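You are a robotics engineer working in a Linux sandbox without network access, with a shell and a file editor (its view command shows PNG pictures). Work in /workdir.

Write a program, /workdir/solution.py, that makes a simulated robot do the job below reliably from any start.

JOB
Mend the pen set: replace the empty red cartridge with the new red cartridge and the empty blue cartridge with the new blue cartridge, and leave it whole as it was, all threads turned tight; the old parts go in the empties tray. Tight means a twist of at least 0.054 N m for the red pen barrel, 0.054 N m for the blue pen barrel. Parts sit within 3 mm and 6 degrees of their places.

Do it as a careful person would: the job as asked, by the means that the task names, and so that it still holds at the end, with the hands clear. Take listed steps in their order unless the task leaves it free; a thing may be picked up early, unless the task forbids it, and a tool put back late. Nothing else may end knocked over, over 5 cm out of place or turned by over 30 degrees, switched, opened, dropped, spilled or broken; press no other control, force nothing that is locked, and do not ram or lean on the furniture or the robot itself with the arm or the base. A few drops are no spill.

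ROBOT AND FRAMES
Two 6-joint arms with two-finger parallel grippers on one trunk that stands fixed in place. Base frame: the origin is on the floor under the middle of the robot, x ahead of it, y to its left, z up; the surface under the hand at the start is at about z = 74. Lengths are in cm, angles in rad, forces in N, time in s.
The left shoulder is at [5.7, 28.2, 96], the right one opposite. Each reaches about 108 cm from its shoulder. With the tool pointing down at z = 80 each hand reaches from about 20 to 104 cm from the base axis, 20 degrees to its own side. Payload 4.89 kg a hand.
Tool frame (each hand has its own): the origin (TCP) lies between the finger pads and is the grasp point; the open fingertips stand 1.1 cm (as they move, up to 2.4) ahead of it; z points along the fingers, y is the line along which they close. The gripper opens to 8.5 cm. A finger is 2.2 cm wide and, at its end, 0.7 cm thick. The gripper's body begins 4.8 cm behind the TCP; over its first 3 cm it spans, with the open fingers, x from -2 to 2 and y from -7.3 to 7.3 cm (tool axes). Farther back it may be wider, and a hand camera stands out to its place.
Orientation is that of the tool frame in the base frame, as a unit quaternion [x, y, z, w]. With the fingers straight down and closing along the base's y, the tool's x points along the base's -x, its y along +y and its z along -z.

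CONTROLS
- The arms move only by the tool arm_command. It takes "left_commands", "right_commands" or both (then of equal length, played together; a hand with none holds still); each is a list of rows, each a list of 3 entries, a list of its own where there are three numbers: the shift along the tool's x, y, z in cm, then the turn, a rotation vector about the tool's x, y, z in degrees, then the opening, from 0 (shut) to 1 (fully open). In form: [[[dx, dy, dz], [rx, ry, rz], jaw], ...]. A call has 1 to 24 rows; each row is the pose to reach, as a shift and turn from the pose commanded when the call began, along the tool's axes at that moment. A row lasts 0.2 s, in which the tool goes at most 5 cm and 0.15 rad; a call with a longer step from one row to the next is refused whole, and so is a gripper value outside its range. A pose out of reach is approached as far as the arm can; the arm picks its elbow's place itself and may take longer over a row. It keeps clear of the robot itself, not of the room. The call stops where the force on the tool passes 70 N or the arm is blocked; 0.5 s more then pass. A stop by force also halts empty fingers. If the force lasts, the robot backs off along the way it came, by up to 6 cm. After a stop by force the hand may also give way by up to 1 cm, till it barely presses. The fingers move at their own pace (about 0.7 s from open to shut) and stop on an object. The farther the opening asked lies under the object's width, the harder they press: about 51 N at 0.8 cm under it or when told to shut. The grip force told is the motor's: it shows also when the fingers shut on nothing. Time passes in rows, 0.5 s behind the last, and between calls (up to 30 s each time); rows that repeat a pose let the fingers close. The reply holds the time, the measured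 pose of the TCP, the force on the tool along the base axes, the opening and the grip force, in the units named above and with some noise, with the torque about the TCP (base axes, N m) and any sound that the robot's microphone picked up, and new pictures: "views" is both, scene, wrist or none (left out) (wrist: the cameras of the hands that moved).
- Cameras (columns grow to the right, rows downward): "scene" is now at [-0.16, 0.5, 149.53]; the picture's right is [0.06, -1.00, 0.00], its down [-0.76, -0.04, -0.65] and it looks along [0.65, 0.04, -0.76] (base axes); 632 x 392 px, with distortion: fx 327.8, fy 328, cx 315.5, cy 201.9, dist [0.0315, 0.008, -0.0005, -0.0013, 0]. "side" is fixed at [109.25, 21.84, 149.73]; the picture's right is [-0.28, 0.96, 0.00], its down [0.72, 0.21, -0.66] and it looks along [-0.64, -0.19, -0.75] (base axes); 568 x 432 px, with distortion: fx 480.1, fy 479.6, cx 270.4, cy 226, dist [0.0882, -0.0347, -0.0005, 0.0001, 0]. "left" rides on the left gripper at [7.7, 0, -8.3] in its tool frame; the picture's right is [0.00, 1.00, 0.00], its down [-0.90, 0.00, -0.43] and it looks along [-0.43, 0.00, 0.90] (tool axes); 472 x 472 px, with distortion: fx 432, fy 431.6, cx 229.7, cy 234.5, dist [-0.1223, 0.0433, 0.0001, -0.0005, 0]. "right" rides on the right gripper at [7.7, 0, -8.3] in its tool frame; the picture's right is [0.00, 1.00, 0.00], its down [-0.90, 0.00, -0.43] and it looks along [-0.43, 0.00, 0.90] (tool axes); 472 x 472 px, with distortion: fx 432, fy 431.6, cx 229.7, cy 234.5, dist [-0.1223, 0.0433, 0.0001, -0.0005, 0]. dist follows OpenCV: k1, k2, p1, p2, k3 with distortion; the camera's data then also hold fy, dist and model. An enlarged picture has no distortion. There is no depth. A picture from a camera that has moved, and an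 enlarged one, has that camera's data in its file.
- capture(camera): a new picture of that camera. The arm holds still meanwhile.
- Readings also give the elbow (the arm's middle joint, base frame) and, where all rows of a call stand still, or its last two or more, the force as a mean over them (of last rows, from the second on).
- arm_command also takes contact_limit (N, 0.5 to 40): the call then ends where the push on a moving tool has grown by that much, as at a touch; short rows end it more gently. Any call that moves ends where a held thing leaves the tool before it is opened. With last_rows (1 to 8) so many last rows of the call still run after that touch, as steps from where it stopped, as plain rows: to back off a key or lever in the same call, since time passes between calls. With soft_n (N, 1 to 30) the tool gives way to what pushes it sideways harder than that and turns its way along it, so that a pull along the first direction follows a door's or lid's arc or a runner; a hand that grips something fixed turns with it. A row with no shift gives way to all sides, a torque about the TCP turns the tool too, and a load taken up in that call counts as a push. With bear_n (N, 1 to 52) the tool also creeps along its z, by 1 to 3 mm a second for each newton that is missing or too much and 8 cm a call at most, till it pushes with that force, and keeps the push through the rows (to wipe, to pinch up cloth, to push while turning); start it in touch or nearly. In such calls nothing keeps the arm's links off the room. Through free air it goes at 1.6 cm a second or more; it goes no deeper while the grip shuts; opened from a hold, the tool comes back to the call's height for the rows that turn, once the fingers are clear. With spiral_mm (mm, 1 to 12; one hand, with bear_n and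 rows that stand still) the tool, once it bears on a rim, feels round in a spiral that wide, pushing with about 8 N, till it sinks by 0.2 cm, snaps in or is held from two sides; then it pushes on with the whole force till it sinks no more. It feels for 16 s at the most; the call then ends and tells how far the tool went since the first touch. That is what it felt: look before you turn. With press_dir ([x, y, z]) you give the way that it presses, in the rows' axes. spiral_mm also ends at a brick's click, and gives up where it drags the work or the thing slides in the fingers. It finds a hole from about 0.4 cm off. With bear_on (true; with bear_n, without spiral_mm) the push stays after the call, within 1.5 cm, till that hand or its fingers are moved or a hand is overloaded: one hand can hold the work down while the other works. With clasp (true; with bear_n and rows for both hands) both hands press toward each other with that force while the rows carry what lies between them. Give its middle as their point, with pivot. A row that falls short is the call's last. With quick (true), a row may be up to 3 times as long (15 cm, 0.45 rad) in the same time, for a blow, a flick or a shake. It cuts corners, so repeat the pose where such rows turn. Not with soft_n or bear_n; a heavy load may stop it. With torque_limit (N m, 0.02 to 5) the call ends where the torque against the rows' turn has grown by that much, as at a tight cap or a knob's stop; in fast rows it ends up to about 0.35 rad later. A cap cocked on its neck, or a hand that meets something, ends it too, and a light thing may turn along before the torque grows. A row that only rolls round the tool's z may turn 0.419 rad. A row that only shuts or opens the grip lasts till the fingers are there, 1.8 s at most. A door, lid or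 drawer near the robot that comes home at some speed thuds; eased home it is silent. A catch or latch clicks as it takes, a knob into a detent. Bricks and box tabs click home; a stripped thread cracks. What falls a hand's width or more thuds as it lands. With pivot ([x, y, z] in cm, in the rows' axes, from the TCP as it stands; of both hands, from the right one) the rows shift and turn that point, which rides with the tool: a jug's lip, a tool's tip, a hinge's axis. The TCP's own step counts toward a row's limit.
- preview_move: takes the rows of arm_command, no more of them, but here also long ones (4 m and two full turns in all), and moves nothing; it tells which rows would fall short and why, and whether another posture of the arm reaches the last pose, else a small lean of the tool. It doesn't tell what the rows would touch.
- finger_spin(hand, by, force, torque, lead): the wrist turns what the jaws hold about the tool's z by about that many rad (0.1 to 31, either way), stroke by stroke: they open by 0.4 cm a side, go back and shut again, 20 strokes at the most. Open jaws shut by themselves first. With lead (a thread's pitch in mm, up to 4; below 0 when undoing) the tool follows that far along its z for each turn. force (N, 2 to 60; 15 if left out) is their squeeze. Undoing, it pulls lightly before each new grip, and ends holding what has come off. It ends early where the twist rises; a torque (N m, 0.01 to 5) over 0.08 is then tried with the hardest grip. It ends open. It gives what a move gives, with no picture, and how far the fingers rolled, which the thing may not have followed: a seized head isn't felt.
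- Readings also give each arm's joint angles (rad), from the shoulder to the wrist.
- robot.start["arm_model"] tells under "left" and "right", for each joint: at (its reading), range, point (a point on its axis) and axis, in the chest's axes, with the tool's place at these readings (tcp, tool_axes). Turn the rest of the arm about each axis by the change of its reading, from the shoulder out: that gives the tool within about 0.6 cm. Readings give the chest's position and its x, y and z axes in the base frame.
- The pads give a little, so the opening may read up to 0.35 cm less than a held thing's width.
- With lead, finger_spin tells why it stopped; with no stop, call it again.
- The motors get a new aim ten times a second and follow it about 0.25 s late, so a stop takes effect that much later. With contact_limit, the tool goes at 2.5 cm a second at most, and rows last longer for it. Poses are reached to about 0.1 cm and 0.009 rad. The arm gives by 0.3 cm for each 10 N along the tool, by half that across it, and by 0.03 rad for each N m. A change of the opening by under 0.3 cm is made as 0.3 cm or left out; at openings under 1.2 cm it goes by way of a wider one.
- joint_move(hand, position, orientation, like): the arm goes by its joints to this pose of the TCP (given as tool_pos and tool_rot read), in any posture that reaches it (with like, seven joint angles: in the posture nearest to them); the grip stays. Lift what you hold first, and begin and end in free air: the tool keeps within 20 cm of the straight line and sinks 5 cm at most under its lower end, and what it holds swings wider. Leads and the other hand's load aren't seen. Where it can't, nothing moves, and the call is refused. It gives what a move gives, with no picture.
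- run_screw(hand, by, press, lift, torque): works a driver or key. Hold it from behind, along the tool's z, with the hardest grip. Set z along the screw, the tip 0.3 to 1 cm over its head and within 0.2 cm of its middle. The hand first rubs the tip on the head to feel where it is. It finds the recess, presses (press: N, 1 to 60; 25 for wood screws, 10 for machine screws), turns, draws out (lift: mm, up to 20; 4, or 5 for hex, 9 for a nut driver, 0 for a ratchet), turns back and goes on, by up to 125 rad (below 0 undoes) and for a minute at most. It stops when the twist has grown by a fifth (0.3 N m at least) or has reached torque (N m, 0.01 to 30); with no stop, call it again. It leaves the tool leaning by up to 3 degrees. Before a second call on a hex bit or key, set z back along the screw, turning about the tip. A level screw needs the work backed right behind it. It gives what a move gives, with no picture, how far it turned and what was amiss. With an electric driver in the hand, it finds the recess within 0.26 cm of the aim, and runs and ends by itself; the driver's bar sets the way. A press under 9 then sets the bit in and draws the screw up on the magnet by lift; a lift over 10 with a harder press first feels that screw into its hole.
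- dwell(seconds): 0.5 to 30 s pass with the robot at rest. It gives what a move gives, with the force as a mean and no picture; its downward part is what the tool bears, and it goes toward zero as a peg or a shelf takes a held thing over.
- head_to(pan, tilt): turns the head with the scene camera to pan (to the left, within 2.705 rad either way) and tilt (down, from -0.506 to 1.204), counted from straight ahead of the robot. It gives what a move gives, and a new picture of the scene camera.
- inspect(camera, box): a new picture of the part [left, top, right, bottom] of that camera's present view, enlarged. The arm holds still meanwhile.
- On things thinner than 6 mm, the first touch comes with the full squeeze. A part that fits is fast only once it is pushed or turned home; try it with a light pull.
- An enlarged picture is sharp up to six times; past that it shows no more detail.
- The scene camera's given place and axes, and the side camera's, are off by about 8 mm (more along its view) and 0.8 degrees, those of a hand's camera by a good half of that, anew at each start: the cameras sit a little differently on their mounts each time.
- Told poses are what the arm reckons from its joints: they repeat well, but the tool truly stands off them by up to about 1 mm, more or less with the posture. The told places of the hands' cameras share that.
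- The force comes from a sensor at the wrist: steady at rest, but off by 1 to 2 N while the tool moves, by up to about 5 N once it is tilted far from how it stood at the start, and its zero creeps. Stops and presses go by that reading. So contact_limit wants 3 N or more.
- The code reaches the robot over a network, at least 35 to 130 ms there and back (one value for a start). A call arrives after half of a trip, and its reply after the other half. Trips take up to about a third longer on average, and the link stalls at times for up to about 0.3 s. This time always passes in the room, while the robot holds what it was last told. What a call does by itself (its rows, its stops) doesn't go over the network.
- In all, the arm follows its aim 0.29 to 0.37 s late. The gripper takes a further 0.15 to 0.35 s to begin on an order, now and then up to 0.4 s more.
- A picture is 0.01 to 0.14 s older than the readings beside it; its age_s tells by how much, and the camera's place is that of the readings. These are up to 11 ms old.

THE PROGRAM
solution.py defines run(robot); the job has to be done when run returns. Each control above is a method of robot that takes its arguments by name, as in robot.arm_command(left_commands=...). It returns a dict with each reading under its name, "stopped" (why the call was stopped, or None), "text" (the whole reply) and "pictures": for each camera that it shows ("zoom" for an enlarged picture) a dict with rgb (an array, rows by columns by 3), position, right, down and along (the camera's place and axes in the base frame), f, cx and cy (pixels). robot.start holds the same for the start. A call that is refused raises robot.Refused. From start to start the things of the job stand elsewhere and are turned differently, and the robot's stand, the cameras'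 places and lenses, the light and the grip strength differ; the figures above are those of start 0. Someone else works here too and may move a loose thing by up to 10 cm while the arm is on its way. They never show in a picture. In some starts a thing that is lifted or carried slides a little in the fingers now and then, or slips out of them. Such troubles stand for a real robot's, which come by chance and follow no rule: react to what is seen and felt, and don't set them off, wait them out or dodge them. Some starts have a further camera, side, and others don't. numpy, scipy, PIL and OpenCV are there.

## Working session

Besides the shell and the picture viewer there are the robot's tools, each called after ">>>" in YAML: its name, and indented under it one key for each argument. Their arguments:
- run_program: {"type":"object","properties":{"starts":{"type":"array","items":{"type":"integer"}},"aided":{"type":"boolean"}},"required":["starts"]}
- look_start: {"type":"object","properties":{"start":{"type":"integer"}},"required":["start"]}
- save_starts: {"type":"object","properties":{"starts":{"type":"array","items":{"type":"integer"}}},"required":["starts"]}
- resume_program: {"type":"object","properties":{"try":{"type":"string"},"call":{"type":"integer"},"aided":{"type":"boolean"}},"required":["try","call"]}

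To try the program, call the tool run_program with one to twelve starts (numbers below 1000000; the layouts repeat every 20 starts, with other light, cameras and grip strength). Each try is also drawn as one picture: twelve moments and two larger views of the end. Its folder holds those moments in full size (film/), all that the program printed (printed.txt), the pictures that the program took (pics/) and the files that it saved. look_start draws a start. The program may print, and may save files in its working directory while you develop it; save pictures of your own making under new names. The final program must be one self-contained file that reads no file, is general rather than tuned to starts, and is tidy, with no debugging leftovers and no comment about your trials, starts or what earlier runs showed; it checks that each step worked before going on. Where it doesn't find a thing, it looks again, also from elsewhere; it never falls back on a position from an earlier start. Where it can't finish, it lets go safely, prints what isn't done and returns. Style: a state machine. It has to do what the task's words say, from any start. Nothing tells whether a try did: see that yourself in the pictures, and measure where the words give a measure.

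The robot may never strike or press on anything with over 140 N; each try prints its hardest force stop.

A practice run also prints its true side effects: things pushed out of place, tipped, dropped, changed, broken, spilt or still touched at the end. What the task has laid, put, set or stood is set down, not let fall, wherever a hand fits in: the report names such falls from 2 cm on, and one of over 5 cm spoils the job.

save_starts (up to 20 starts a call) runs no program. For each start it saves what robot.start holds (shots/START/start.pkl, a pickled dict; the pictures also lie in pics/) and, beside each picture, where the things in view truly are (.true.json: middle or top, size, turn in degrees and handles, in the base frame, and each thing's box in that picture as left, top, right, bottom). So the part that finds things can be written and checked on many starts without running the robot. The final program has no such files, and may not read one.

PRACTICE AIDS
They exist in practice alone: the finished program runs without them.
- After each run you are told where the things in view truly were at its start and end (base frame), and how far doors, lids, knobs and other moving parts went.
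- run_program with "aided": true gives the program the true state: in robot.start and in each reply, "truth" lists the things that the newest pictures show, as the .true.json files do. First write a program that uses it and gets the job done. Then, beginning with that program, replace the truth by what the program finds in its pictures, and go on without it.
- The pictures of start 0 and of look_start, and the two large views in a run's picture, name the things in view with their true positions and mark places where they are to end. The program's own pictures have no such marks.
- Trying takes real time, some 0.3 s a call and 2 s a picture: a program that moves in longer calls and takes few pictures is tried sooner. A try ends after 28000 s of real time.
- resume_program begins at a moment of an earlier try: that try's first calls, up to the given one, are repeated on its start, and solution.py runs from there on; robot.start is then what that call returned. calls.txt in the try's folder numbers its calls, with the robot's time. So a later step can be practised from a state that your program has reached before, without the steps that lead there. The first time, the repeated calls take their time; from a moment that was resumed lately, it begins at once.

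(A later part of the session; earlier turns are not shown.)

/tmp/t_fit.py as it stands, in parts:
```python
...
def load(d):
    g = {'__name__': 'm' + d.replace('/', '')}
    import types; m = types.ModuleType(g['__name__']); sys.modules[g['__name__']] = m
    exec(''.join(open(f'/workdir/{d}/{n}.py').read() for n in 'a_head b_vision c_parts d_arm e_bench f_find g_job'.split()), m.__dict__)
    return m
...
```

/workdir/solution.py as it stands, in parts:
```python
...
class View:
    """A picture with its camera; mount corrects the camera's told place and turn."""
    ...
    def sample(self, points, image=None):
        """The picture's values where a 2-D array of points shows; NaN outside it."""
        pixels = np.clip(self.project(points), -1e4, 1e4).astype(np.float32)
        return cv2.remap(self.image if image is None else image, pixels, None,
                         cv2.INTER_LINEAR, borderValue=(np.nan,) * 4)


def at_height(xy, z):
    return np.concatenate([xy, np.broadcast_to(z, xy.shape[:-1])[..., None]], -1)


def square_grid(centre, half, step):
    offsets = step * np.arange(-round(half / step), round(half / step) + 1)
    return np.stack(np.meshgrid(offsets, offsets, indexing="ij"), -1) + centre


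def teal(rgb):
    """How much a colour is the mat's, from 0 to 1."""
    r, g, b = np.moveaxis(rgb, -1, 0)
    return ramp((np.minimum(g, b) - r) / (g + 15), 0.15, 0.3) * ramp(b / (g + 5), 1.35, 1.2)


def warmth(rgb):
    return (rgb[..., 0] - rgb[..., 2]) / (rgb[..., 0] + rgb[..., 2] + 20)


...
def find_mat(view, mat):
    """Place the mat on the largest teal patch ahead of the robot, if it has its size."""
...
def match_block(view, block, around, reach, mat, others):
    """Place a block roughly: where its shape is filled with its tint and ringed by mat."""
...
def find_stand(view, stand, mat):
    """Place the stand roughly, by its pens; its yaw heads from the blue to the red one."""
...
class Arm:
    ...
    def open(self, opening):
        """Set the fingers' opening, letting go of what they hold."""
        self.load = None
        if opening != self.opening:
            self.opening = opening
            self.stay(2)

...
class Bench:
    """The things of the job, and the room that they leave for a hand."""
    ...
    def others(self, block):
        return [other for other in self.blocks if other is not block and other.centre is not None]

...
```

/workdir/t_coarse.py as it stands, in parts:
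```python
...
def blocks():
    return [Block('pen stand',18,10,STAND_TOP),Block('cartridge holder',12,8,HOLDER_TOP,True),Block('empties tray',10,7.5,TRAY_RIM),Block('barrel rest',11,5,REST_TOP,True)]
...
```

>>> run_program:
  starts: [5210,5211,5212,5213,5214,5215,5216,5217,5218,5219]
  aided: false

```text
start 5210: the program ran to its end; ended at 682 s after 337 calls; force stops 0; side effects: none; picture: runs/047_start5210/film.png
truly, at the start (base frame, cm): pen stand middle [66.2, -13.1, 77.3], turned -102.0 degrees; red nib section middle [67.1, -9.0, 79.3], turned -102.0 degrees; red cartridge middle [61.1, -38.2, 77.1], turned -91.0 degrees; red pen barrel middle [67.1, -9.0, 84.2], turned -102.0 degrees; blue nib section middle [65.3, -17.2, 79.3], turned -102.0 degrees; blue cartridge middle [65.7, -30.3, 77.1], turned -91.0 degrees; blue pen barrel middle [65.3, -17.2, 84.2], turned -102.0 degrees; empties tray top [59.8, 6.3, 75.2], turned -91.0 degrees; empties tray middle [59.8, 6.3, 76.0], turned -91.0 degrees; barrel rest middle [69.8, 6.1, 76.2], turned -91.0 degrees; black cartridge middle [61.2, -34.2, 77.1], turned -91.0 degrees; green cartridge middle [61.3, -30.2, 77.1], turned -91.0 degrees; cartridge holder middle [63.4, -34.3, 75.6], turned -91.0 degrees; teal work mat middle [62.9, -13.7, 74.4], turned -91.0 degrees; tester pen leaflet middle [90.2, -8.0, 87.3], turned -93.0 degrees; mounting board middle [65.0, -78.0, 90.1], turned -90.0 degrees
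truly, at the end (base frame, cm): pen stand middle [66.2, -13.2, 77.3], turned -102.0 degrees; red nib section middle [67.0, -9.1, 79.3], turned -102.0 degrees; red cartridge middle [67.0, -9.1, 82.0], turned -92.0 degrees; red pen barrel middle [67.0, -9.1, 84.2], turned 146.0 degrees; blue nib section middle [65.4, -17.3, 79.3], turned -102.0 degrees; blue cartridge middle [65.4, -17.3, 82.0], turned -92.0 degrees; blue pen barrel middle [65.4, -17.3, 84.2], turned 145.0 degrees; empty red cartridge middle [59.1, 5.9, 75.6], turned -93.0 degrees; empty blue cartridge middle [60.3, 6.9, 75.6], turned -87.0 degrees; empties tray top [59.9, 6.3, 75.2], turned -91.0 degrees; black cartridge middle [61.2, -34.3, 77.1], turned -91.0 degrees; green cartridge middle [61.3, -30.3, 77.1], turned -91.0 degrees; cartridge holder middle [63.4, -34.3, 75.6], turned -91.0 degrees
The red barrel is screwed tight with 0.22 N m.
The blue barrel is screwed tight with 0.19 N m.
Both pens are mended.

start 5211: the program ran to its end; ended at 647 s after 333 calls; force stops 0; side effects: none; picture: runs/047_start5211/film.png
truly, at the start (base frame, cm): pen stand middle [63.8, 8.6, 77.3], turned -79.0 degrees; red nib section middle [63.0, 12.7, 79.3], turned -79.0 degrees; red cartridge middle [65.7, -18.4, 77.1], turned -90.0 degrees; red pen barrel middle [63.0, 12.7, 84.2], turned -79.0 degrees; blue nib section middle [64.6, 4.5, 79.3], turned -79.0 degrees; blue cartridge middle [70.1, -10.4, 77.1], turned -90.0 degrees; blue pen barrel middle [64.6, 4.5, 84.2], turned -79.0 degrees; empties tray top [63.5, 26.1, 75.2], turned -90.0 degrees; black cartridge middle [65.7, -14.4, 77.1], turned -90.0 degrees; cartridge holder middle [67.9, -14.4, 75.6], turned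 -90.0 degrees; green cartridge middle [65.7, -10.4, 77.1], turned -90.0 degrees; mounting board middle [70.0, -58.0, 90.1], turned -90.0 degrees; empties tray middle [63.5, 26.1, 76.0], turned -90.0 degrees; glue tin middle [90.0, -58.0, 90.9], turned 180.0 degrees; barrel rest middle [73.5, 26.1, 76.2], turned -90.0 degrees; teal work mat middle [66.9, 6.1, 74.4], turned -90.0 degrees
truly, at the end (base frame, cm): pen stand middle [63.9, 8.6, 77.3], turned -79.0 degrees; red nib section middle [63.2, 12.7, 79.3], turned -79.0 degrees; red cartridge middle [63.2, 12.7, 82.0], turned -90.0 degrees; red pen barrel middle [63.2, 12.7, 84.2], turned 166.0 degrees; blue nib section middle [64.7, 4.4, 79.3], turned -79.0 degrees; blue cartridge middle [64.7, 4.4, 82.0], turned -88.0 degrees; blue pen barrel middle [64.7, 4.4, 84.2], turned 161.0 degrees; empties tray top [63.5, 26.1, 75.2], turned -90.0 degrees; mounting board middle [70.0, -58.0, 90.1], turned -90.0 degrees; empties tray middle [63.5, 26.1, 76.0], turned -90.0 degrees
The red barrel is screwed tight with 0.13 N m.
The blue barrel is screwed tight with 0.15 N m.
Both pens are mended.

start 5212: the program ran to its end; ended at 346 s after 254 calls; force stops 0; side effects: none; picture: runs/047_start5212/film.png
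truly, at the start (base frame, cm): pen stand middle [77.6, -8.2, 77.3], turned -93.0 degrees; red nib section middle [77.8, -4.0, 79.3], turned -93.0 degrees; red cartridge middle [71.8, -30.8, 77.1], turned -89.0 degrees; red pen barrel middle [77.8, -4.0, 84.2], turned -93.0 degrees; blue nib section middle [77.4, -12.4, 79.3], turned -93.0 degrees; blue cartridge middle [76.0, -22.7, 77.1], turned -89.0 degrees; blue pen barrel middle [77.4, -12.4, 84.2], turned -93.0 degrees; empties tray top [68.4, 13.7, 75.2], turned -89.0 degrees; empties tray middle [68.4, 13.7, 76.0], turned -89.0 degrees; barrel rest middle [78.4, 13.9, 76.2], turned -89.0 degrees; teal work mat middle [72.4, -6.2, 74.4], turned -89.0 degrees; black cartridge middle [71.7, -26.8, 77.1], turned -89.0 degrees; green cartridge middle [71.6, -22.8, 77.1], turned -89.0 degrees; cartridge holder middle [73.9, -26.7, 75.6], turned -89.0 degrees
truly, at the end (base frame, cm): pen stand middle [77.6, -8.2, 77.3], turned -93.0 degrees; red nib section middle [77.8, -4.0, 79.3], turned -93.0 degrees; red cartridge middle [71.8, -30.8, 77.1], turned -89.0 degrees; red pen barrel middle [64.0, -10.7, 78.4], turned 156.0 degrees; blue nib section middle [77.4, -12.4, 79.3], turned -93.0 degrees; blue cartridge middle [76.0, -22.7, 77.1], turned -89.0 degrees; blue pen barrel middle [77.4, -12.4, 84.2], turned -93.0 degrees; empties tray top [68.4, 13.7, 75.2], turned -89.0 degrees
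PARK (red barrel): the barrel rest was not found
PARK (red barrel): the barrel rest was not found
PARK (red barrel): the barrel rest was not found
PARK (red barrel): the barrel rest was not found
PARK (red barrel): the barrel rest was not found
PARK (red barrel): the barrel rest was not found
PARK (red barrel): the barrel rest was not found
PARK (red barrel): the barrel rest was not found
PARK (red barrel): the barrel rest was not found
PARK (red barrel): the barrel rest was not found
Not done: the empty red cartridge is not in the tray; the new red cartridge is not fitted; the red barrel is not screwed on; the empty blue cartridge is not in the tray; the new blue cartridge is not fitted

start 5213: the program ran to its end; ended at 699 s after 349 calls; force stops 0; side effects: none; picture: runs/047_start5213/film.png
truly, at the start (base frame, cm): pen stand middle [64.1, -4.9, 77.3], turned -71.0 degrees; red nib section middle [62.7, -0.9, 79.3], turned -71.0 degrees; red cartridge middle [62.6, -32.5, 77.1], turned -88.0 degrees; red pen barrel middle [62.7, -0.9, 84.2], turned -71.0 degrees; blue nib section middle [65.4, -8.9, 79.3], turned -71.0 degrees; blue cartridge middle [66.8, -24.4, 77.1], turned -88.0 degrees; blue pen barrel middle [65.4, -8.9, 84.2], turned -71.0 degrees; empties tray top [59.0, 11.9, 75.2], turned -88.0 degrees; empties tray middle [59.0, 11.9, 76.0], turned -88.0 degrees; barrel rest middle [69.0, 12.2, 76.2], turned -88.0 degrees; black cartridge middle [62.5, -28.5, 77.1], turned -88.0 degrees; green cartridge middle [62.4, -24.5, 77.1], turned -88.0 degrees; cartridge holder middle [64.7, -28.4, 75.6], turned -88.0 degrees; mounting board middle [65.0, -78.0, 90.1], turned -90.0 degrees
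truly, at the end (base frame, cm): pen stand middle [64.8, -5.0, 77.3], turned -71.0 degrees; red nib section middle [63.5, -1.0, 79.3], turned -71.0 degrees; red cartridge middle [63.5, -1.0, 82.0], turned -51.0 degrees; red pen barrel middle [63.5, -1.0, 84.2], turned 178.0 degrees; blue nib section middle [66.2, -9.0, 79.3], turned -71.0 degrees; blue cartridge middle [66.2, -9.0, 81.9], turned -87.0 degrees; blue pen barrel middle [66.2, -9.0, 84.2], turned 177.0 degrees; empty red cartridge middle [59.3, 7.6, 75.6], turned 92.0 degrees; empty blue cartridge middle [57.8, 16.1, 75.6], turned 97.0 degrees; empties tray top [59.1, 11.9, 75.2], turned -88.0 degrees; black cartridge middle [62.7, -28.7, 77.1], turned -89.0 degrees; green cartridge middle [62.7, -24.7, 77.1], turned -89.0 degrees; cartridge holder middle [64.9, -28.6, 75.6], turned -89.0 degrees
The red barrel is screwed tight with 0.17 N m.
The blue barrel is screwed tight with 0.15 N m.
Both pens are mended.

start 5214: the program ran to its end; ended at 669 s after 336 calls; force stops 0; side effects: none; picture: runs/047_start5214/film.png
truly, at the start (base frame, cm): pen stand middle [66.8, -4.2, 77.3], turned -79.0 degrees; red nib section middle [66.0, 0.0, 79.3], turned -79.0 degrees; red cartridge middle [62.0, -26.6, 77.1], turned -89.0 degrees; red pen barrel middle [66.0, 0.0, 84.2], turned -79.0 degrees; blue nib section middle [67.6, -8.3, 79.3], turned -79.0 degrees; blue cartridge middle [66.3, -18.5, 77.1], turned -89.0 degrees; blue pen barrel middle [67.6, -8.3, 84.2], turned -79.0 degrees; empties tray top [52.7, -5.8, 75.2], turned -91.0 degrees; mounting board middle [65.0, -68.0, 90.1], turned -90.0 degrees; glue tin middle [85.0, -68.0, 90.9], turned 180.0 degrees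; barrel rest middle [69.1, 18.1, 76.2], turned -89.0 degrees; empties tray middle [52.7, -5.8, 76.0], turned -91.0 degrees; teal work mat middle [62.9, -2.0, 74.4], turned -89.0 degrees; black cartridge middle [62.0, -22.6, 77.1], turned -89.0 degrees; cartridge holder middle [64.2, -22.5, 75.6], turned -89.0 degrees; green cartridge middle [61.9, -18.6, 77.1], turned -89.0 degrees
truly, at the end (base frame, cm): pen stand middle [67.0, -4.2, 77.3], turned -79.0 degrees; red nib section middle [66.2, -0.1, 79.3], turned -79.0 degrees; red cartridge middle [66.2, -0.1, 81.9], turned -88.0 degrees; red pen barrel middle [66.2, -0.1, 84.2], turned 169.0 degrees; blue nib section middle [67.8, -8.3, 79.3], turned -79.0 degrees; blue cartridge middle [67.8, -8.3, 81.9], turned -89.0 degrees; blue pen barrel middle [67.8, -8.3, 84.2], turned 168.0 degrees; empties tray top [52.8, -5.8, 75.2], turned -91.0 degrees; mounting board middle [65.0, -68.0, 90.1], turned -90.0 degrees; black cartridge middle [62.0, -22.5, 77.1], turned -89.0 degrees
The red barrel is screwed tight with 0.26 N m.
The blue barrel is screwed tight with 0.18 N m.
Both pens are mended.

start 5215: the program ran to its end; ended at 651 s after 324 calls; force stops 0; side effects: none; picture: runs/047_start5215/film.png
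truly, at the start (base frame, cm): pen stand middle [64.0, 7.6, 77.3], turned -115.0 degrees; red nib section middle [65.8, 11.4, 79.3], turned -115.0 degrees; red cartridge middle [66.7, -16.3, 77.1], turned -90.0 degrees; red pen barrel middle [65.8, 11.4, 84.2], turned -115.0 degrees; blue nib section middle [62.3, 3.8, 79.3], turned -115.0 degrees; blue cartridge middle [71.2, -8.3, 77.1], turned -90.0 degrees; blue pen barrel middle [62.3, 3.8, 84.2], turned -115.0 degrees; empties tray top [64.8, 28.2, 75.2], turned -90.0 degrees; empties tray middle [64.8, 28.2, 76.0], turned -90.0 degrees; barrel rest middle [74.8, 28.1, 76.2], turned -90.0 degrees; black cartridge middle [66.8, -12.3, 77.1], turned -90.0 degrees; green cartridge middle [66.8, -8.3, 77.1], turned -90.0 degrees; cartridge holder middle [69.0, -12.3, 75.6], turned -90.0 degrees; teal work mat middle [68.1, 8.2, 74.4], turned -90.0 degrees
truly, at the end (base frame, cm): pen stand middle [64.2, 7.7, 77.3], turned -115.0 degrees; red nib section middle [66.0, 11.5, 79.3], turned -115.0 degrees; red cartridge middle [66.0, 11.5, 82.0], turned -90.0 degrees; red pen barrel middle [66.0, 11.5, 84.2], turned 131.0 degrees; blue nib section middle [62.5, 3.9, 79.3], turned -115.0 degrees; blue cartridge middle [62.5, 3.9, 82.0], turned -88.0 degrees; blue pen barrel middle [62.5, 3.9, 84.2], turned 130.0 degrees; empties tray top [64.8, 28.2, 75.2], turned -90.0 degrees; mounting board middle [70.0, -63.0, 90.1], turned -90.0 degrees; empties tray middle [64.8, 28.2, 76.0], turned -90.0 degrees
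The red barrel is screwed tight with 0.25 N m.
The blue barrel is screwed tight with 0.21 N m.
Both pens are mended.

start 5216: the program ran to its end; ended at 712 s after 343 calls; force stops 0; side effects: none; picture: runs/047_start5216/film.png
truly, at the start (base frame, cm): pen stand middle [66.9, -11.4, 77.3], turned -97.0 degrees; red nib section middle [67.4, -7.3, 79.3], turned -97.0 degrees; red cartridge middle [62.4, -32.9, 77.1], turned -90.0 degrees; red pen barrel middle [67.4, -7.3, 84.2], turned -97.0 degrees; blue nib section middle [66.3, -15.6, 79.3], turned -97.0 degrees; blue cartridge middle [66.8, -24.9, 77.1], turned -90.0 degrees; blue pen barrel middle [66.3, -15.6, 84.2], turned -97.0 degrees; empties tray top [60.1, 11.6, 75.2], turned -90.0 degrees; black cartridge middle [62.4, -28.9, 77.1], turned -90.0 degrees; mounting board middle [65.0, -78.0, 90.1], turned -90.0 degrees; cartridge holder middle [64.6, -28.9, 75.6], turned -90.0 degrees; green cartridge middle [62.4, -24.9, 77.1], turned -90.0 degrees; empties tray middle [60.1, 11.6, 76.0], turned -90.0 degrees; barrel rest middle [70.1, 11.6, 76.2], turned -90.0 degrees; glue tin middle [85.0, -78.0, 90.9], turned -180.0 degrees; teal work mat middle [63.6, -8.4, 74.4], turned -90.0 degrees
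truly, at the end (base frame, cm): pen stand middle [67.0, -11.5, 77.3], turned -96.0 degrees; red nib section middle [67.5, -7.3, 79.3], turned -96.0 degrees; red cartridge middle [67.5, -7.3, 81.9], turned -82.0 degrees; red pen barrel middle [67.5, -7.3, 84.2], turned 148.0 degrees; blue nib section middle [66.6, -15.7, 79.3], turned -96.0 degrees; blue cartridge middle [66.6, -15.7, 82.0], turned -93.0 degrees; blue pen barrel middle [66.6, -15.7, 84.2], turned 145.0 degrees; empties tray top [60.2, 11.6, 75.2], turned -90.0 degrees; black cartridge middle [62.4, -28.9, 77.1], turned -90.0 degrees; green cartridge middle [62.4, -24.9, 77.1], turned -90.0 degrees; cartridge holder middle [64.6, -28.9, 75.6], turned -90.0 degrees
The red barrel is screwed tight with 0.20 N m.
The blue barrel is screwed tight with 0.19 N m.
Both pens are mended.

start 5217: the program ran to its end; ended at 638 s after 339 calls; force stops 0; side effects: none; picture: runs/047_start5217/film.png
truly, at the start (base frame, cm): pen stand middle [63.4, 4.9, 77.3], turned -103.0 degrees; red nib section middle [64.4, 9.0, 79.3], turned -103.0 degrees; red cartridge middle [60.9, -17.8, 77.1], turned -91.0 degrees; red pen barrel middle [64.4, 9.0, 84.2], turned -103.0 degrees; blue nib section middle [62.5, 0.8, 79.3], turned -103.0 degrees; blue cartridge middle [65.4, -9.8, 77.1], turned -91.0 degrees; blue pen barrel middle [62.5, 0.8, 84.2], turned -103.0 degrees; empties tray top [59.1, 26.7, 75.2], turned -91.0 degrees; black cartridge middle [60.9, -13.8, 77.1], turned -91.0 degrees; cartridge holder middle [63.1, -13.8, 75.6], turned -91.0 degrees; green cartridge middle [61.0, -9.8, 77.1], turned -91.0 degrees; empties tray middle [59.1, 26.7, 76.0], turned -91.0 degrees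; barrel rest middle [69.1, 26.6, 76.2], turned -91.0 degrees; mounting board middle [65.0, -63.0, 90.1], turned -90.0 degrees; glue tin middle [85.0, -63.0, 90.9], turned 180.0 degrees; tester pen leaflet middle [90.1, 1.9, 87.3], turned -91.0 degrees
truly, at the end (base frame, cm): pen stand middle [63.7, 5.1, 77.3], turned -103.0 degrees; red nib section middle [64.7, 9.1, 79.3], turned -103.0 degrees; red cartridge middle [64.7, 9.1, 82.0], turned -91.0 degrees; red pen barrel middle [64.7, 9.1, 84.2], turned 141.0 degrees; blue nib section middle [62.7, 1.0, 79.3], turned -103.0 degrees; blue cartridge middle [62.8, 1.0, 82.0], turned -85.0 degrees; blue pen barrel middle [62.7, 1.0, 84.2], turned 146.0 degrees; empty red cartridge middle [58.0, 27.7, 75.6], turned 89.0 degrees; empty blue cartridge middle [59.3, 26.3, 75.6], turned -89.0 degrees; empties tray top [59.2, 26.8, 75.2], turned -91.0 degrees; mounting board middle [65.0, -63.0, 90.1], turned -90.0 degrees; empties tray middle [59.2, 26.8, 76.0], turned -91.0 degrees
The red barrel is screwed tight with 0.20 N m.
The blue barrel is screwed tight with 0.16 N m.
Both pens are mended.

start 5218: the program ran to its end; ended at 681 s after 333 calls; force stops 0; side effects: none; picture: runs/047_start5218/film.png
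truly, at the start (base frame, cm): pen stand middle [64.3, -4.8, 77.3], turned -64.0 degrees; red nib section middle [62.4, -1.1, 79.3], turned -64.0 degrees; red cartridge middle [62.3, -32.3, 77.1], turned -91.0 degrees; red pen barrel middle [62.4, -1.1, 84.2], turned -64.0 degrees; blue nib section middle [66.2, -8.6, 79.3], turned -64.0 degrees; blue cartridge middle [66.8, -24.3, 77.1], turned -91.0 degrees; blue pen barrel middle [66.2, -8.6, 84.2], turned -64.0 degrees; empties tray top [60.5, 12.2, 75.2], turned -91.0 degrees; empties tray middle [60.5, 12.2, 76.0], turned -91.0 degrees; black cartridge middle [62.4, -28.3, 77.1], turned -91.0 degrees; green cartridge middle [62.4, -24.3, 77.1], turned -91.0 degrees; barrel rest middle [70.5, 12.1, 76.2], turned -91.0 degrees; cartridge holder middle [64.6, -28.3, 75.6], turned -91.0 degrees; teal work mat middle [63.8, -7.8, 74.4], turned -91.0 degrees; tester pen leaflet middle [90.1, -7.6, 87.3], turned -90.0 degrees
truly, at the end (base frame, cm): pen stand middle [64.4, -5.0, 77.3], turned -63.0 degrees; red nib section middle [62.5, -1.2, 79.3], turned -63.0 degrees; red cartridge middle [62.5, -1.2, 82.0], turned -90.0 degrees; red pen barrel middle [62.5, -1.2, 84.2], turned -178.0 degrees; blue nib section middle [66.3, -8.7, 79.3], turned -63.0 degrees; blue cartridge middle [66.3, -8.7, 82.0], turned -89.0 degrees; blue pen barrel middle [66.3, -8.7, 84.2], turned 176.0 degrees; empty blue cartridge middle [60.6, 13.0, 75.6], turned 101.0 degrees; empties tray top [60.6, 12.2, 75.2], turned -91.0 degrees; black cartridge middle [62.4, -28.4, 77.1], turned -91.0 degrees; green cartridge middle [62.5, -24.4, 77.1], turned -91.0 degrees; cartridge holder middle [64.6, -28.4, 75.6], turned -91.0 degrees
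The red barrel is screwed tight with 0.15 N m.
The blue barrel is screwed tight with 0.18 N m.
Both pens are mended.

start 5219: the program ran to its end; ended at 666 s after 336 calls; force stops 0; side effects: none; picture: runs/047_start5219/film.png
truly, at the start (base frame, cm): pen stand middle [75.1, -8.3, 77.3], turned -86.0 degrees; red nib section middle [74.8, -4.1, 79.3], turned -86.0 degrees; red cartridge middle [71.8, -35.4, 77.1], turned -91.0 degrees; red pen barrel middle [74.8, -4.1, 84.2], turned -86.0 degrees; blue nib section middle [75.4, -12.5, 79.3], turned -86.0 degrees; blue cartridge middle [76.4, -27.5, 77.1], turned -91.0 degrees; blue pen barrel middle [75.4, -12.5, 84.2], turned -86.0 degrees; empties tray top [70.1, 9.1, 75.2], turned -91.0 degrees; empties tray middle [70.1, 9.1, 76.0], turned -91.0 degrees; green cartridge middle [72.0, -27.4, 77.1], turned -91.0 degrees; black cartridge middle [71.9, -31.4, 77.1], turned -91.0 degrees; barrel rest middle [80.1, 9.0, 76.2], turned -91.0 degrees; cartridge holder middle [74.1, -31.4, 75.6], turned -91.0 degrees; teal work mat middle [73.4, -10.9, 74.4], turned -91.0 degrees
truly, at the end (base frame, cm): pen stand middle [75.5, -8.2, 77.3], turned -86.0 degrees; red nib section middle [75.3, -4.0, 79.3], turned -86.0 degrees; red cartridge middle [75.3, -4.0, 82.0], turned -131.0 degrees; red pen barrel middle [75.3, -4.0, 84.2], turned 159.0 degrees; blue nib section middle [75.8, -12.4, 79.3], turned -86.0 degrees; blue cartridge middle [75.8, -12.4, 81.9], turned -90.0 degrees; blue pen barrel middle [75.8, -12.4, 84.2], turned 148.0 degrees; empties tray top [70.3, 9.1, 75.2], turned -91.0 degrees
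The red barrel is screwed tight with 0.17 N m.
The blue barrel is screwed tight with 0.17 N m.
Both pens are mended.
```

View /workdir/runs/047_start5212/film.png

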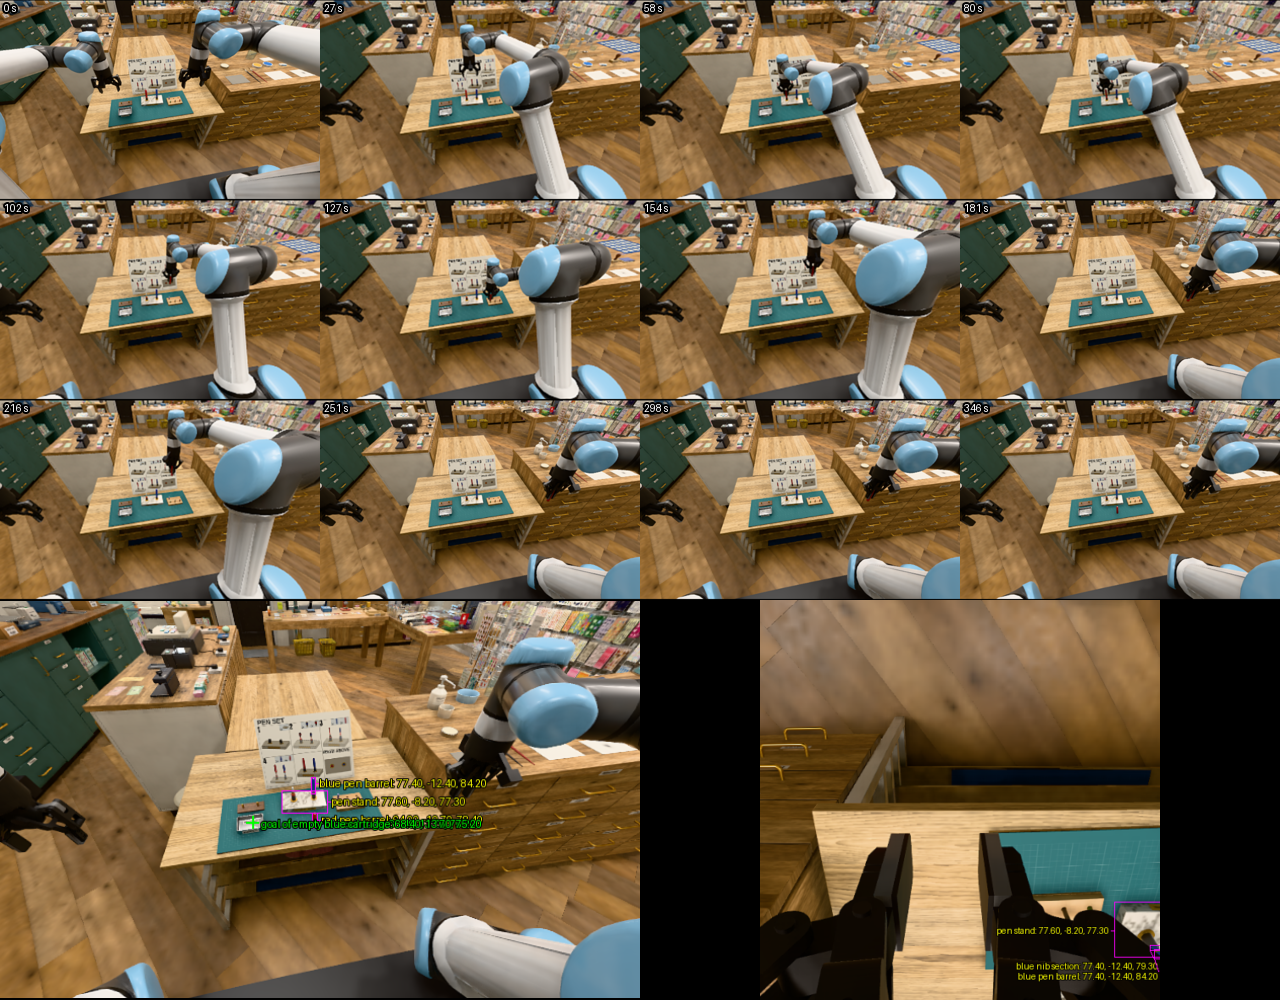

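```bash
cd /workdir && ls runs/047_start5212/pics | grep png | head -60 | tr '\n' ' '; echo; sed -n 60,110p runs/047_start5212/calls.txt | cut -c1-160; grep -n "def fit_outline" -A32 solution.py; ls *.py *.sh
```

```text
000_left.png 000_right.png 000_scene.png 000_side.png 001_scene.png 004_left.png 007_left.png 009_left.png 012_left.png 016_right.png 018_right.png 021_right.png 023_right.png 026_right.png 066_right.png 068_right.png 070_right.png 073_right.png 075_right.png 077_scene.png 079_right.png 082_right.png 084_right.png 086_right.png 089_right.png 091_right.png 093_right.png 095_right.png 097_right.png 100_scene.png 102_right.png 104_right.png 107_right.png 109_right.png 111_right.png 113_right.png 115_right.png 118_right.png 120_right.png 122_scene.png 124_right.png 126_right.png 129_right.png 131_right.png 133_right.png 135_right.png 137_right.png 139_right.png 142_right.png 144_scene.png 146_right.png 148_right.png 151_right.png 153_right.png 155_right.png 157_right.png 159_right.png 161_right.png 164_right.png 166_scene.png 
60 113.6 s arm_command
61 113.7 s capture
62 117.7 s arm_command
63 117.8 s capture
64 120.1 s arm_command
65 120.2 s capture
66 123.7 s arm_command
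67 123.7 s capture
68 125.2 s arm_command
69 125.3 s capture
70 127.4 s arm_command
71 127.5 s capture
72 129.3 s arm_command
73 129.4 s capture
74 130.9 s arm_command
75 131.0 s capture
76 132.4 s arm_command
77 132.5 s capture
78 134.0 s arm_command
79 134.1 s capture
80 136.8 s arm_command
81 136.8 s capture
82 139.9 s arm_command
83 140.0 s capture
84 141.4 s arm_command
85 141.5 s capture
86 145.1 s arm_command
87 145.1 s capture
88 146.6 s arm_command
89 146.6 s capture
90 148.8 s arm_command
91 148.8 s capture
92 150.7 s arm_command
93 150.8 s capture
94 152.3 s arm_command
95 152.3 s capture
96 153.8 s arm_command
97 153.8 s capture
98 155.4 s arm_command
99 155.4 s capture
100 158.1 s arm_command
101 158.2 s capture
102 162.0 s arm_command
103 162.1 s capture
104 164.4 s arm_command
105 164.4 s capture
106 168.0 s arm_command
107 168.0 s capture
108 169.5 s arm_command
109 169.6 s capture
110 171.7 s arm_command
325:def fit_outline(view, block):
326-    """Refine a block's place by three of its sides, or the mat's by one; False if unseen."""
327-    trial = replace(block)
328-    for window in (1.5, 0.8, 0.4):
329-        points, normals, offsets = outline_edges(view, trial, window)
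330-        if len(points) < 25:
331-            return False
332-        arms = points - trial.centre
333-        effect = np.c_[normals, arms[:, 0] * normals[:, 1] - arms[:, 1] * normals[:, 0],
334-                       np.ones(len(points))]
335-        fit = least_squares(lambda x: np.r_[effect @ x - offsets, x * (0.02, 0.02, 0.5, 1.5)],
336-                            np.zeros(4), loss="cauchy", f_scale=window / 5)
337-        trial.put(trial.centre + fit.x[:2], trial.yaw + fit.x[2])
338-    close = np.abs(fit.fun[:-4]) < 0.15
339-    sides = np.round(normals[close] @ trial.axes.T)
340-    seen = [np.sum(sides[:, axis] == sign) >= 5 for axis, sign in product((0, 1), (-1, 1))]
341-    if sum(seen) < (3 if block.on_mat else 1) or abs(fit.x[3]) > 0.4:
342-        return False
343-    block.put(trial.centre, trial.yaw)
344-    return True
345-
346-
347-# ---------------------------------------------------------------- the pens' flanges
348-
349-def flange_edges(view, centre, window):
350-    """Rays, in the camera's axes, to where a flange's gold meets the marble."""
351-    step, margin = 0.02, 10
352-    count = round(window / step) + margin
353-    radii = FLANGE_RADIUS + step * np.arange(-count, count + 1)
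354-    spokes = heading(np.linspace(0, 2 * np.pi, 90, endpoint=False)).T
355-    rgb = view.sample(at_height(centre + radii[:, None] * spokes[:, None], FLANGE_TOP))
356-    index, fine = strongest_edges(rgb @ [-0.5, -0.5, 1], margin)
357-    inner, outer = beside(rgb, index, np.arange(-8, -4)), beside(rgb, index, np.arange(5, 10))
build.sh
cal0.py
cal1.py
dev.py
ds.py
exp1.py
exp2.py
final_028.py
final_041.py
final_044.py
final_046.py
final_047.py
g1.py
h_both.py
h_drops.py
h_move.py
h_nib.py
h_res2.py
h_resume.py
h_slips.py
h_slips2.py
ins.py
lib0.py
m1.py
mont.py
reach.py
short.py
solution.py
st1.py
t2.py
t_cal.py
t_coarse.py
t_cycle.py
t_find.py
t_fl.py
t_grasp.py
t_hem.py
t_mat.py
t_post.py
t_pull.py
t_show.py
tab.py
tight.py
trays.py
vis0.py
```

```bash
cd /workdir && cat > t_surv.py <<'EOF'
import sys, glob, json, numpy as np, cv2
from PIL import Image, ImageDraw
import importlib.util
spec = importlib.util.spec_from_file_location('s', sys.argv[1]); m = importlib.util.module_from_spec(spec); sys.modules['s'] = m; spec.loader.exec_module(m)
def view(f):
    p = json.load(open(f[:-4] + '.json')); p['rgb'] = np.array(Image.open(f).convert('RGB')); return m.View(p)
run = sys.argv[2]
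v = view(sorted(glob.glob(run + '/pics/*_scene.png'))[1])
b = m.Bench()
print(m.find_mat(v, b.mat), m.find_stand(v, b.stand, b.mat), [m.match_block(v, k, b.mat.centre, 32, b.mat, b.others(k)) for k in b.blocks[1:]])
for k in (b.mat,) + b.blocks: print(k.name, np.round(k.centre, 1), round(np.degrees(k.yaw)))
grid = m.square_grid(b.mat.centre, 36, 0.1)[160:-160]
rgb = np.nan_to_num(v.sample(m.at_height(grid, 75.5)))
w = m.warmth(rgb)
tiles = [rgb, np.repeat(255 * m.teal(rgb)[..., None], 3, -1), np.repeat(255 * np.clip(w / 0.4, 0, 1)[..., None], 3, -1)]
Image.fromarray(np.vstack([t[::-1, ::-1] for t in tiles]).astype(np.uint8)).save('/tmp/surv.png')
EOF
python3 t_surv.py solution.py runs/047_start5212; cat t_coarse.py; ls shots | tr '\n' ' '
```

```text
True True [True, True, True]
mat [71.  -5.5] 92
pen stand [75.8 -7.3] 82
cartridge holder [ 73. -29.] 172
empties tray [66.5 14.5] 92
barrel rest [ 74. -22.] 172
import pickle,sys,time
exec(open('src/a_head.py').read()+open('src/b_vision.py').read())
from st1 import truth
def blocks():
    return [Block('pen stand',18,10,STAND_TOP),Block('cartridge holder',12,8,HOLDER_TOP,True),Block('empties tray',10,7.5,TRAY_RIM),Block('barrel rest',11,5,REST_TOP,True)]
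def err(b,T):
    t=T[b.name]; return '%5.2f %5.2f %4.0f'%(*(b.centre-t['centre'][:2]),np.degrees(wrapped(b.yaw-np.radians(t['yaw']),np.pi)))
if __name__=='__main__':
  for s in range(20):
    d=pickle.load(open(f'shots/{s}/start.pkl','rb')); T=truth(s); t0=time.time()
    v=View(d['pictures']['scene']); mat=Block('teal work mat',64,28,MAT_TOP)
    ok=find_mat(v,mat); out=[err(mat,T) if ok else 'NOMAT']; done=[]
    for b in blocks():
        ok=find_stand(v,b,mat) if b.name=='pen stand' else match_block(v,b,mat.centre,34,mat,done)
        if ok: done.append(b)
        out.append((err(b,T) if ok else 'FAIL')+' s%.2f'%getattr(b,'score',0))
    print(s,' | '.join(out),'%.1fs'%(time.time()-t0))
0 1 10 11 12 13 14 15 16 17 18 19 2 3 4 5 6 7 8 9 
```

View /tmp/surv.png

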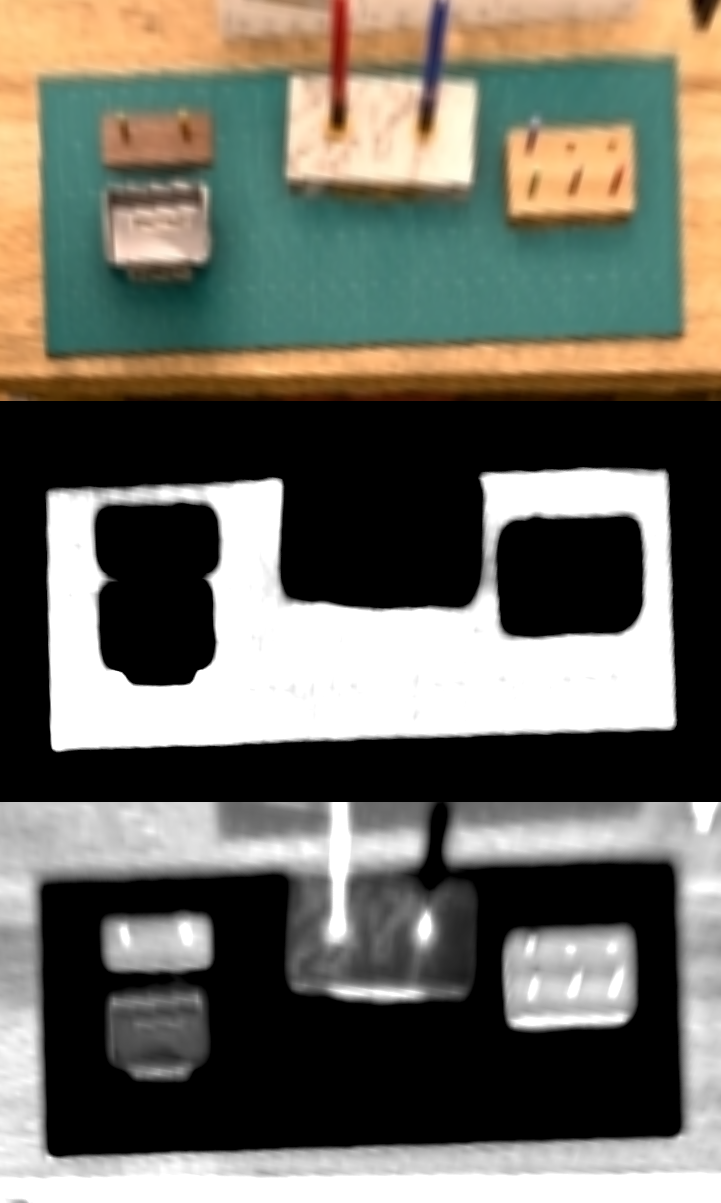

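>>> save_starts:
  starts: [6000,6001,6002,6003,6004,6005,6006,6007,6008,6009,6010,6011,6012,6013,6014,6015,6016,6017,6018,6019]

```text
shots/6000: start.pkl, pics/000_scene.true.json, pics/000_right.true.json, pics/000_left.true.json, pics/000_side.true.json
shots/6001: start.pkl, pics/000_scene.true.json, pics/000_right.true.json, pics/000_left.true.json, pics/000_side.true.json
shots/6002: start.pkl, pics/000_scene.true.json, pics/000_right.true.json, pics/000_left.true.json, pics/000_side.true.json
shots/6003: start.pkl, pics/000_scene.true.json, pics/000_right.true.json, pics/000_left.true.json, pics/000_side.true.json
shots/6004: start.pkl, pics/000_scene.true.json, pics/000_right.true.json, pics/000_left.true.json, pics/000_side.true.json
shots/6005: start.pkl, pics/000_scene.true.json, pics/000_right.true.json, pics/000_left.true.json, pics/000_side.true.json
shots/6006: start.pkl, pics/000_scene.true.json, pics/000_right.true.json, pics/000_left.true.json, pics/000_side.true.json
shots/6007: start.pkl, pics/000_scene.true.json, pics/000_right.true.json, pics/000_left.true.json, pics/000_side.true.json
shots/6008: start.pkl, pics/000_scene.true.json, pics/000_right.true.json, pics/000_left.true.json, pics/000_side.true.json
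shots/6009: start.pkl, pics/000_scene.true.json, pics/000_right.true.json, pics/000_left.true.json, pics/000_side.true.json
shots/6010: start.pkl, pics/000_scene.true.json, pics/000_right.true.json, pics/000_left.true.json, pics/000_side.true.json
shots/6011: start.pkl, pics/000_scene.true.json, pics/000_right.true.json, pics/000_left.true.json, pics/000_side.true.json
shots/6012: start.pkl, pics/000_scene.true.json, pics/000_right.true.json, pics/000_left.true.json, pics/000_side.true.json
shots/6013: start.pkl, pics/000_scene.true.json, pics/000_right.true.json, pics/000_left.true.json, pics/000_side.true.json
shots/6014: start.pkl, pics/000_scene.true.json, pics/000_right.true.json, pics/000_left.true.json, pics/000_side.true.json
shots/6015: start.pkl, pics/000_scene.true.json, pics/000_right.true.json, pics/000_left.true.json, pics/000_side.true.json
shots/6016: start.pkl, pics/000_scene.true.json, pics/000_right.true.json, pics/000_left.true.json, pics/000_side.true.json
shots/6017: start.pkl, pics/000_scene.true.json, pics/000_right.true.json, pics/000_left.true.json, pics/000_side.true.json
shots/6018: start.pkl, pics/000_scene.true.json, pics/000_right.true.json, pics/000_left.true.json, pics/000_side.true.json
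shots/6019: start.pkl, pics/000_scene.true.json, pics/000_right.true.json, pics/000_left.true.json, pics/000_side.true.json
```

```bash
cd /workdir && cat st1.py | head -30; ls shots/6000 shots/6000/pics; cat shots/6000/pics/000_scene.true.json | head -c 1500; ls runs/047_start5212
```

```text
import pickle,json,glob
from vis0 import *
def truth(s):
    th={}
    for f in glob.glob(f'shots/{s}/pics/*.true.json'):
        for t in json.load(open(f))['things']:
            if 'centre' in t: th[t['name']]=t
    return th
if __name__=='__main__':
  S={}
  for s in range(20):
    d=pickle.load(open(f'shots/{s}/start.pkl','rb')); T=truth(s)
    for cam in ('scene','left','right'):
        v=View(d['pictures'][cam])
        for n,z in (('teal work mat',74.8),('pen stand',77),('cartridge holder',76.5),('barrel rest',75.6),('empties tray',76.5)):
            t=T[n]; a=np.radians(t['yaw']); U,V=np.meshgrid(np.linspace(-.35,.35,25)*t['size'][0],np.linspace(-.25,.25,9)*t['size'][1])
            P=np.stack([t['centre'][0]+U*np.cos(a)-V*np.sin(a),t['centre'][1]+U*np.sin(a)+V*np.cos(a),0*U+z],-1)
            c=v.sample(P).reshape(-1,3); c=c[~np.isnan(c).any(1)]
            if 'mat' in n: c=c[c[:,1]>1.4*c[:,0]]
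            if len(c)>100: S.setdefault((n,cam=='scene'),[]).append(np.median(c,0))
  for k,c in S.items():
    c=np.array(c); r,g,b=c.T
    f=lambda x:np.percentile(x,[0,10,50,90,100]).round(2)
    print(k,len(c),'\n   G',f(g),'warm',f((r-b)/(r+b+20)),'teal',f((np.minimum(g,b)-r)/(g+15)),'b/g',f(b/g))
shots/6000:
pics
start.pkl

shots/6000/pics:
000_left.json
000_left.png
000_left.true.json
000_right.json
000_right.png
000_right.true.json
000_scene.json
000_scene.png
000_scene.true.json
000_side.json
000_side.png
000_side.true.json
{"time_s": 0.0, "things": [{"name": "pen stand", "centre": [60.7, 5.0, 77.3], "size": [18.0, 10.0, 5.0], "yaw": -93.0, "tilt": 0, "foot_top_z": [74.8, 79.8], "box": [275, 189, 322, 212]}, {"name": "red nib section", "centre": [60.9, 9.2, 79.3], "size": [1.6, 1.5, 4.1], "yaw": -93.0, "tilt": 0, "foot_top_z": [77.2, 81.3]}, {"name": "red cartridge", "centre": [61.3, -17.0, 77.1], "size": [0.7, 0.7, 3.8], "yaw": -91.0, "tilt": 0, "foot_top_z": [75.2, 79.0]}, {"name": "red pen barrel", "centre": [60.9, 9.2, 84.2], "size": [1.6, 1.5, 7.2], "yaw": -93.0, "tilt": 0, "foot_top_z": [80.6, 87.9], "box": [284, 178, 290, 194]}, {"name": "blue nib section", "centre": [60.5, 0.8, 79.3], "size": [1.6, 1.5, 4.1], "yaw": -93.0, "tilt": 0, "foot_top_z": [77.2, 81.3]}, {"name": "blue cartridge", "centre": [65.8, -9.1, 77.1], "size": [0.7, 0.7, 3.8], "yaw": -91.0, "tilt": 0, "foot_top_z": [75.2, 79.0]}, {"name": "blue pen barrel", "centre": [60.5, 0.8, 84.2], "size": [1.6, 1.5, 7.2], "yaw": -93.0, "tilt": 0, "foot_top_z": [80.6, 87.9], "box": [307, 178, 311, 194]}, {"name": "empties tray", "top": [59.6, 27.5, 75.2], "size": [9.2, 6.6], "yaw": -91.0}, {"name": "empties tray", "centre": [59.6, 27.5, 76.0], "size": [10.0, 7.5, 2.5], "yaw": -91.0, "tilt": 0, "foot_top_z":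 [74.8, 77.3], "box": [227, 195, 256, 213]}, {"name": "black cartridge", "centre": [61.4, -13.0, 77.1], "size": [0.7, 0.7, 3.8], "yaw": -91.0, "tilt": 0, "foot_top_z": [75.2, 79.0]}, {"name": "barrel rest", "centre": [69.6, 27.4, 76calls.txt
film
film.png
pics
printed.txt
solution.py
```

>>> save_starts:
  starts: [6020,6021,6022,6023,6024,6025,6026,6027,6028,6029,6030,6031,6032,6033,6034,6035,6036,6037,6038,6039]

```text
shots/6020: start.pkl, pics/000_scene.true.json, pics/000_right.true.json, pics/000_left.true.json, pics/000_side.true.json
shots/6021: start.pkl, pics/000_scene.true.json, pics/000_right.true.json, pics/000_left.true.json, pics/000_side.true.json
shots/6022: start.pkl, pics/000_scene.true.json, pics/000_right.true.json, pics/000_left.true.json, pics/000_side.true.json
shots/6023: start.pkl, pics/000_scene.true.json, pics/000_right.true.json, pics/000_left.true.json, pics/000_side.true.json
shots/6024: start.pkl, pics/000_scene.true.json, pics/000_right.true.json, pics/000_left.true.json, pics/000_side.true.json
shots/6025: start.pkl, pics/000_scene.true.json, pics/000_right.true.json, pics/000_left.true.json, pics/000_side.true.json
shots/6026: start.pkl, pics/000_scene.true.json, pics/000_right.true.json, pics/000_left.true.json, pics/000_side.true.json
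shots/6027: start.pkl, pics/000_scene.true.json, pics/000_right.true.json, pics/000_left.true.json, pics/000_side.true.json
shots/6028: start.pkl, pics/000_scene.true.json, pics/000_right.true.json, pics/000_left.true.json, pics/000_side.true.json
shots/6029: start.pkl, pics/000_scene.true.json, pics/000_right.true.json, pics/000_left.true.json, pics/000_side.true.json
shots/6030: start.pkl, pics/000_scene.true.json, pics/000_right.true.json, pics/000_left.true.json, pics/000_side.true.json
shots/6031: start.pkl, pics/000_scene.true.json, pics/000_right.true.json, pics/000_left.true.json, pics/000_side.true.json
shots/6032: start.pkl, pics/000_scene.true.json, pics/000_right.true.json, pics/000_left.true.json, pics/000_side.true.json
shots/6033: start.pkl, pics/000_scene.true.json, pics/000_right.true.json, pics/000_left.true.json, pics/000_side.true.json
shots/6034: start.pkl, pics/000_scene.true.json, pics/000_right.true.json, pics/000_left.true.json, pics/000_side.true.json
shots/6035: start.pkl, pics/000_scene.true.json, pics/000_right.true.json, pics/000_left.true.json, pics/000_side.true.json
shots/6036: start.pkl, pics/000_scene.true.json, pics/000_right.true.json, pics/000_left.true.json, pics/000_side.true.json
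shots/6037: start.pkl, pics/000_scene.true.json, pics/000_right.true.json, pics/000_left.true.json, pics/000_side.true.json
shots/6038: start.pkl, pics/000_scene.true.json, pics/000_right.true.json, pics/000_left.true.json, pics/000_side.true.json
shots/6039: start.pkl, pics/000_scene.true.json, pics/000_right.true.json, pics/000_left.true.json, pics/000_side.true.json
```

>>> save_starts:
  starts: [6040,6041,6042,6043,6044,6045,6046,6047,6048,6049,6050,6051,6052,6053,6054,6055,6056,6057,6058,6059]

```text
shots/6040: start.pkl, pics/000_scene.true.json, pics/000_right.true.json, pics/000_left.true.json, pics/000_side.true.json
shots/6041: start.pkl, pics/000_scene.true.json, pics/000_right.true.json, pics/000_left.true.json, pics/000_side.true.json
shots/6042: start.pkl, pics/000_scene.true.json, pics/000_right.true.json, pics/000_left.true.json, pics/000_side.true.json
shots/6043: start.pkl, pics/000_scene.true.json, pics/000_right.true.json, pics/000_left.true.json, pics/000_side.true.json
shots/6044: start.pkl, pics/000_scene.true.json, pics/000_right.true.json, pics/000_left.true.json, pics/000_side.true.json
shots/6045: start.pkl, pics/000_scene.true.json, pics/000_right.true.json, pics/000_left.true.json, pics/000_side.true.json
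shots/6046: start.pkl, pics/000_scene.true.json, pics/000_right.true.json, pics/000_left.true.json, pics/000_side.true.json
shots/6047: start.pkl, pics/000_scene.true.json, pics/000_right.true.json, pics/000_left.true.json, pics/000_side.true.json
shots/6048: start.pkl, pics/000_scene.true.json, pics/000_right.true.json, pics/000_left.true.json, pics/000_side.true.json
shots/6049: start.pkl, pics/000_scene.true.json, pics/000_right.true.json, pics/000_left.true.json, pics/000_side.true.json
shots/6050: start.pkl, pics/000_scene.true.json, pics/000_right.true.json, pics/000_left.true.json, pics/000_side.true.json
shots/6051: start.pkl, pics/000_scene.true.json, pics/000_right.true.json, pics/000_left.true.json, pics/000_side.true.json
shots/6052: start.pkl, pics/000_scene.true.json, pics/000_right.true.json, pics/000_left.true.json, pics/000_side.true.json
shots/6053: start.pkl, pics/000_scene.true.json, pics/000_right.true.json, pics/000_left.true.json, pics/000_side.true.json
shots/6054: start.pkl, pics/000_scene.true.json, pics/000_right.true.json, pics/000_left.true.json, pics/000_side.true.json
shots/6055: start.pkl, pics/000_scene.true.json, pics/000_right.true.json, pics/000_left.true.json, pics/000_side.true.json
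shots/6056: start.pkl, pics/000_scene.true.json, pics/000_right.true.json, pics/000_left.true.json, pics/000_side.true.json
shots/6057: start.pkl, pics/000_scene.true.json, pics/000_right.true.json, pics/000_left.true.json, pics/000_side.true.json
shots/6058: start.pkl, pics/000_scene.true.json, pics/000_right.true.json, pics/000_left.true.json, pics/000_side.true.json
shots/6059: start.pkl, pics/000_scene.true.json, pics/000_right.true.json, pics/000_left.true.json, pics/000_side.true.json
```

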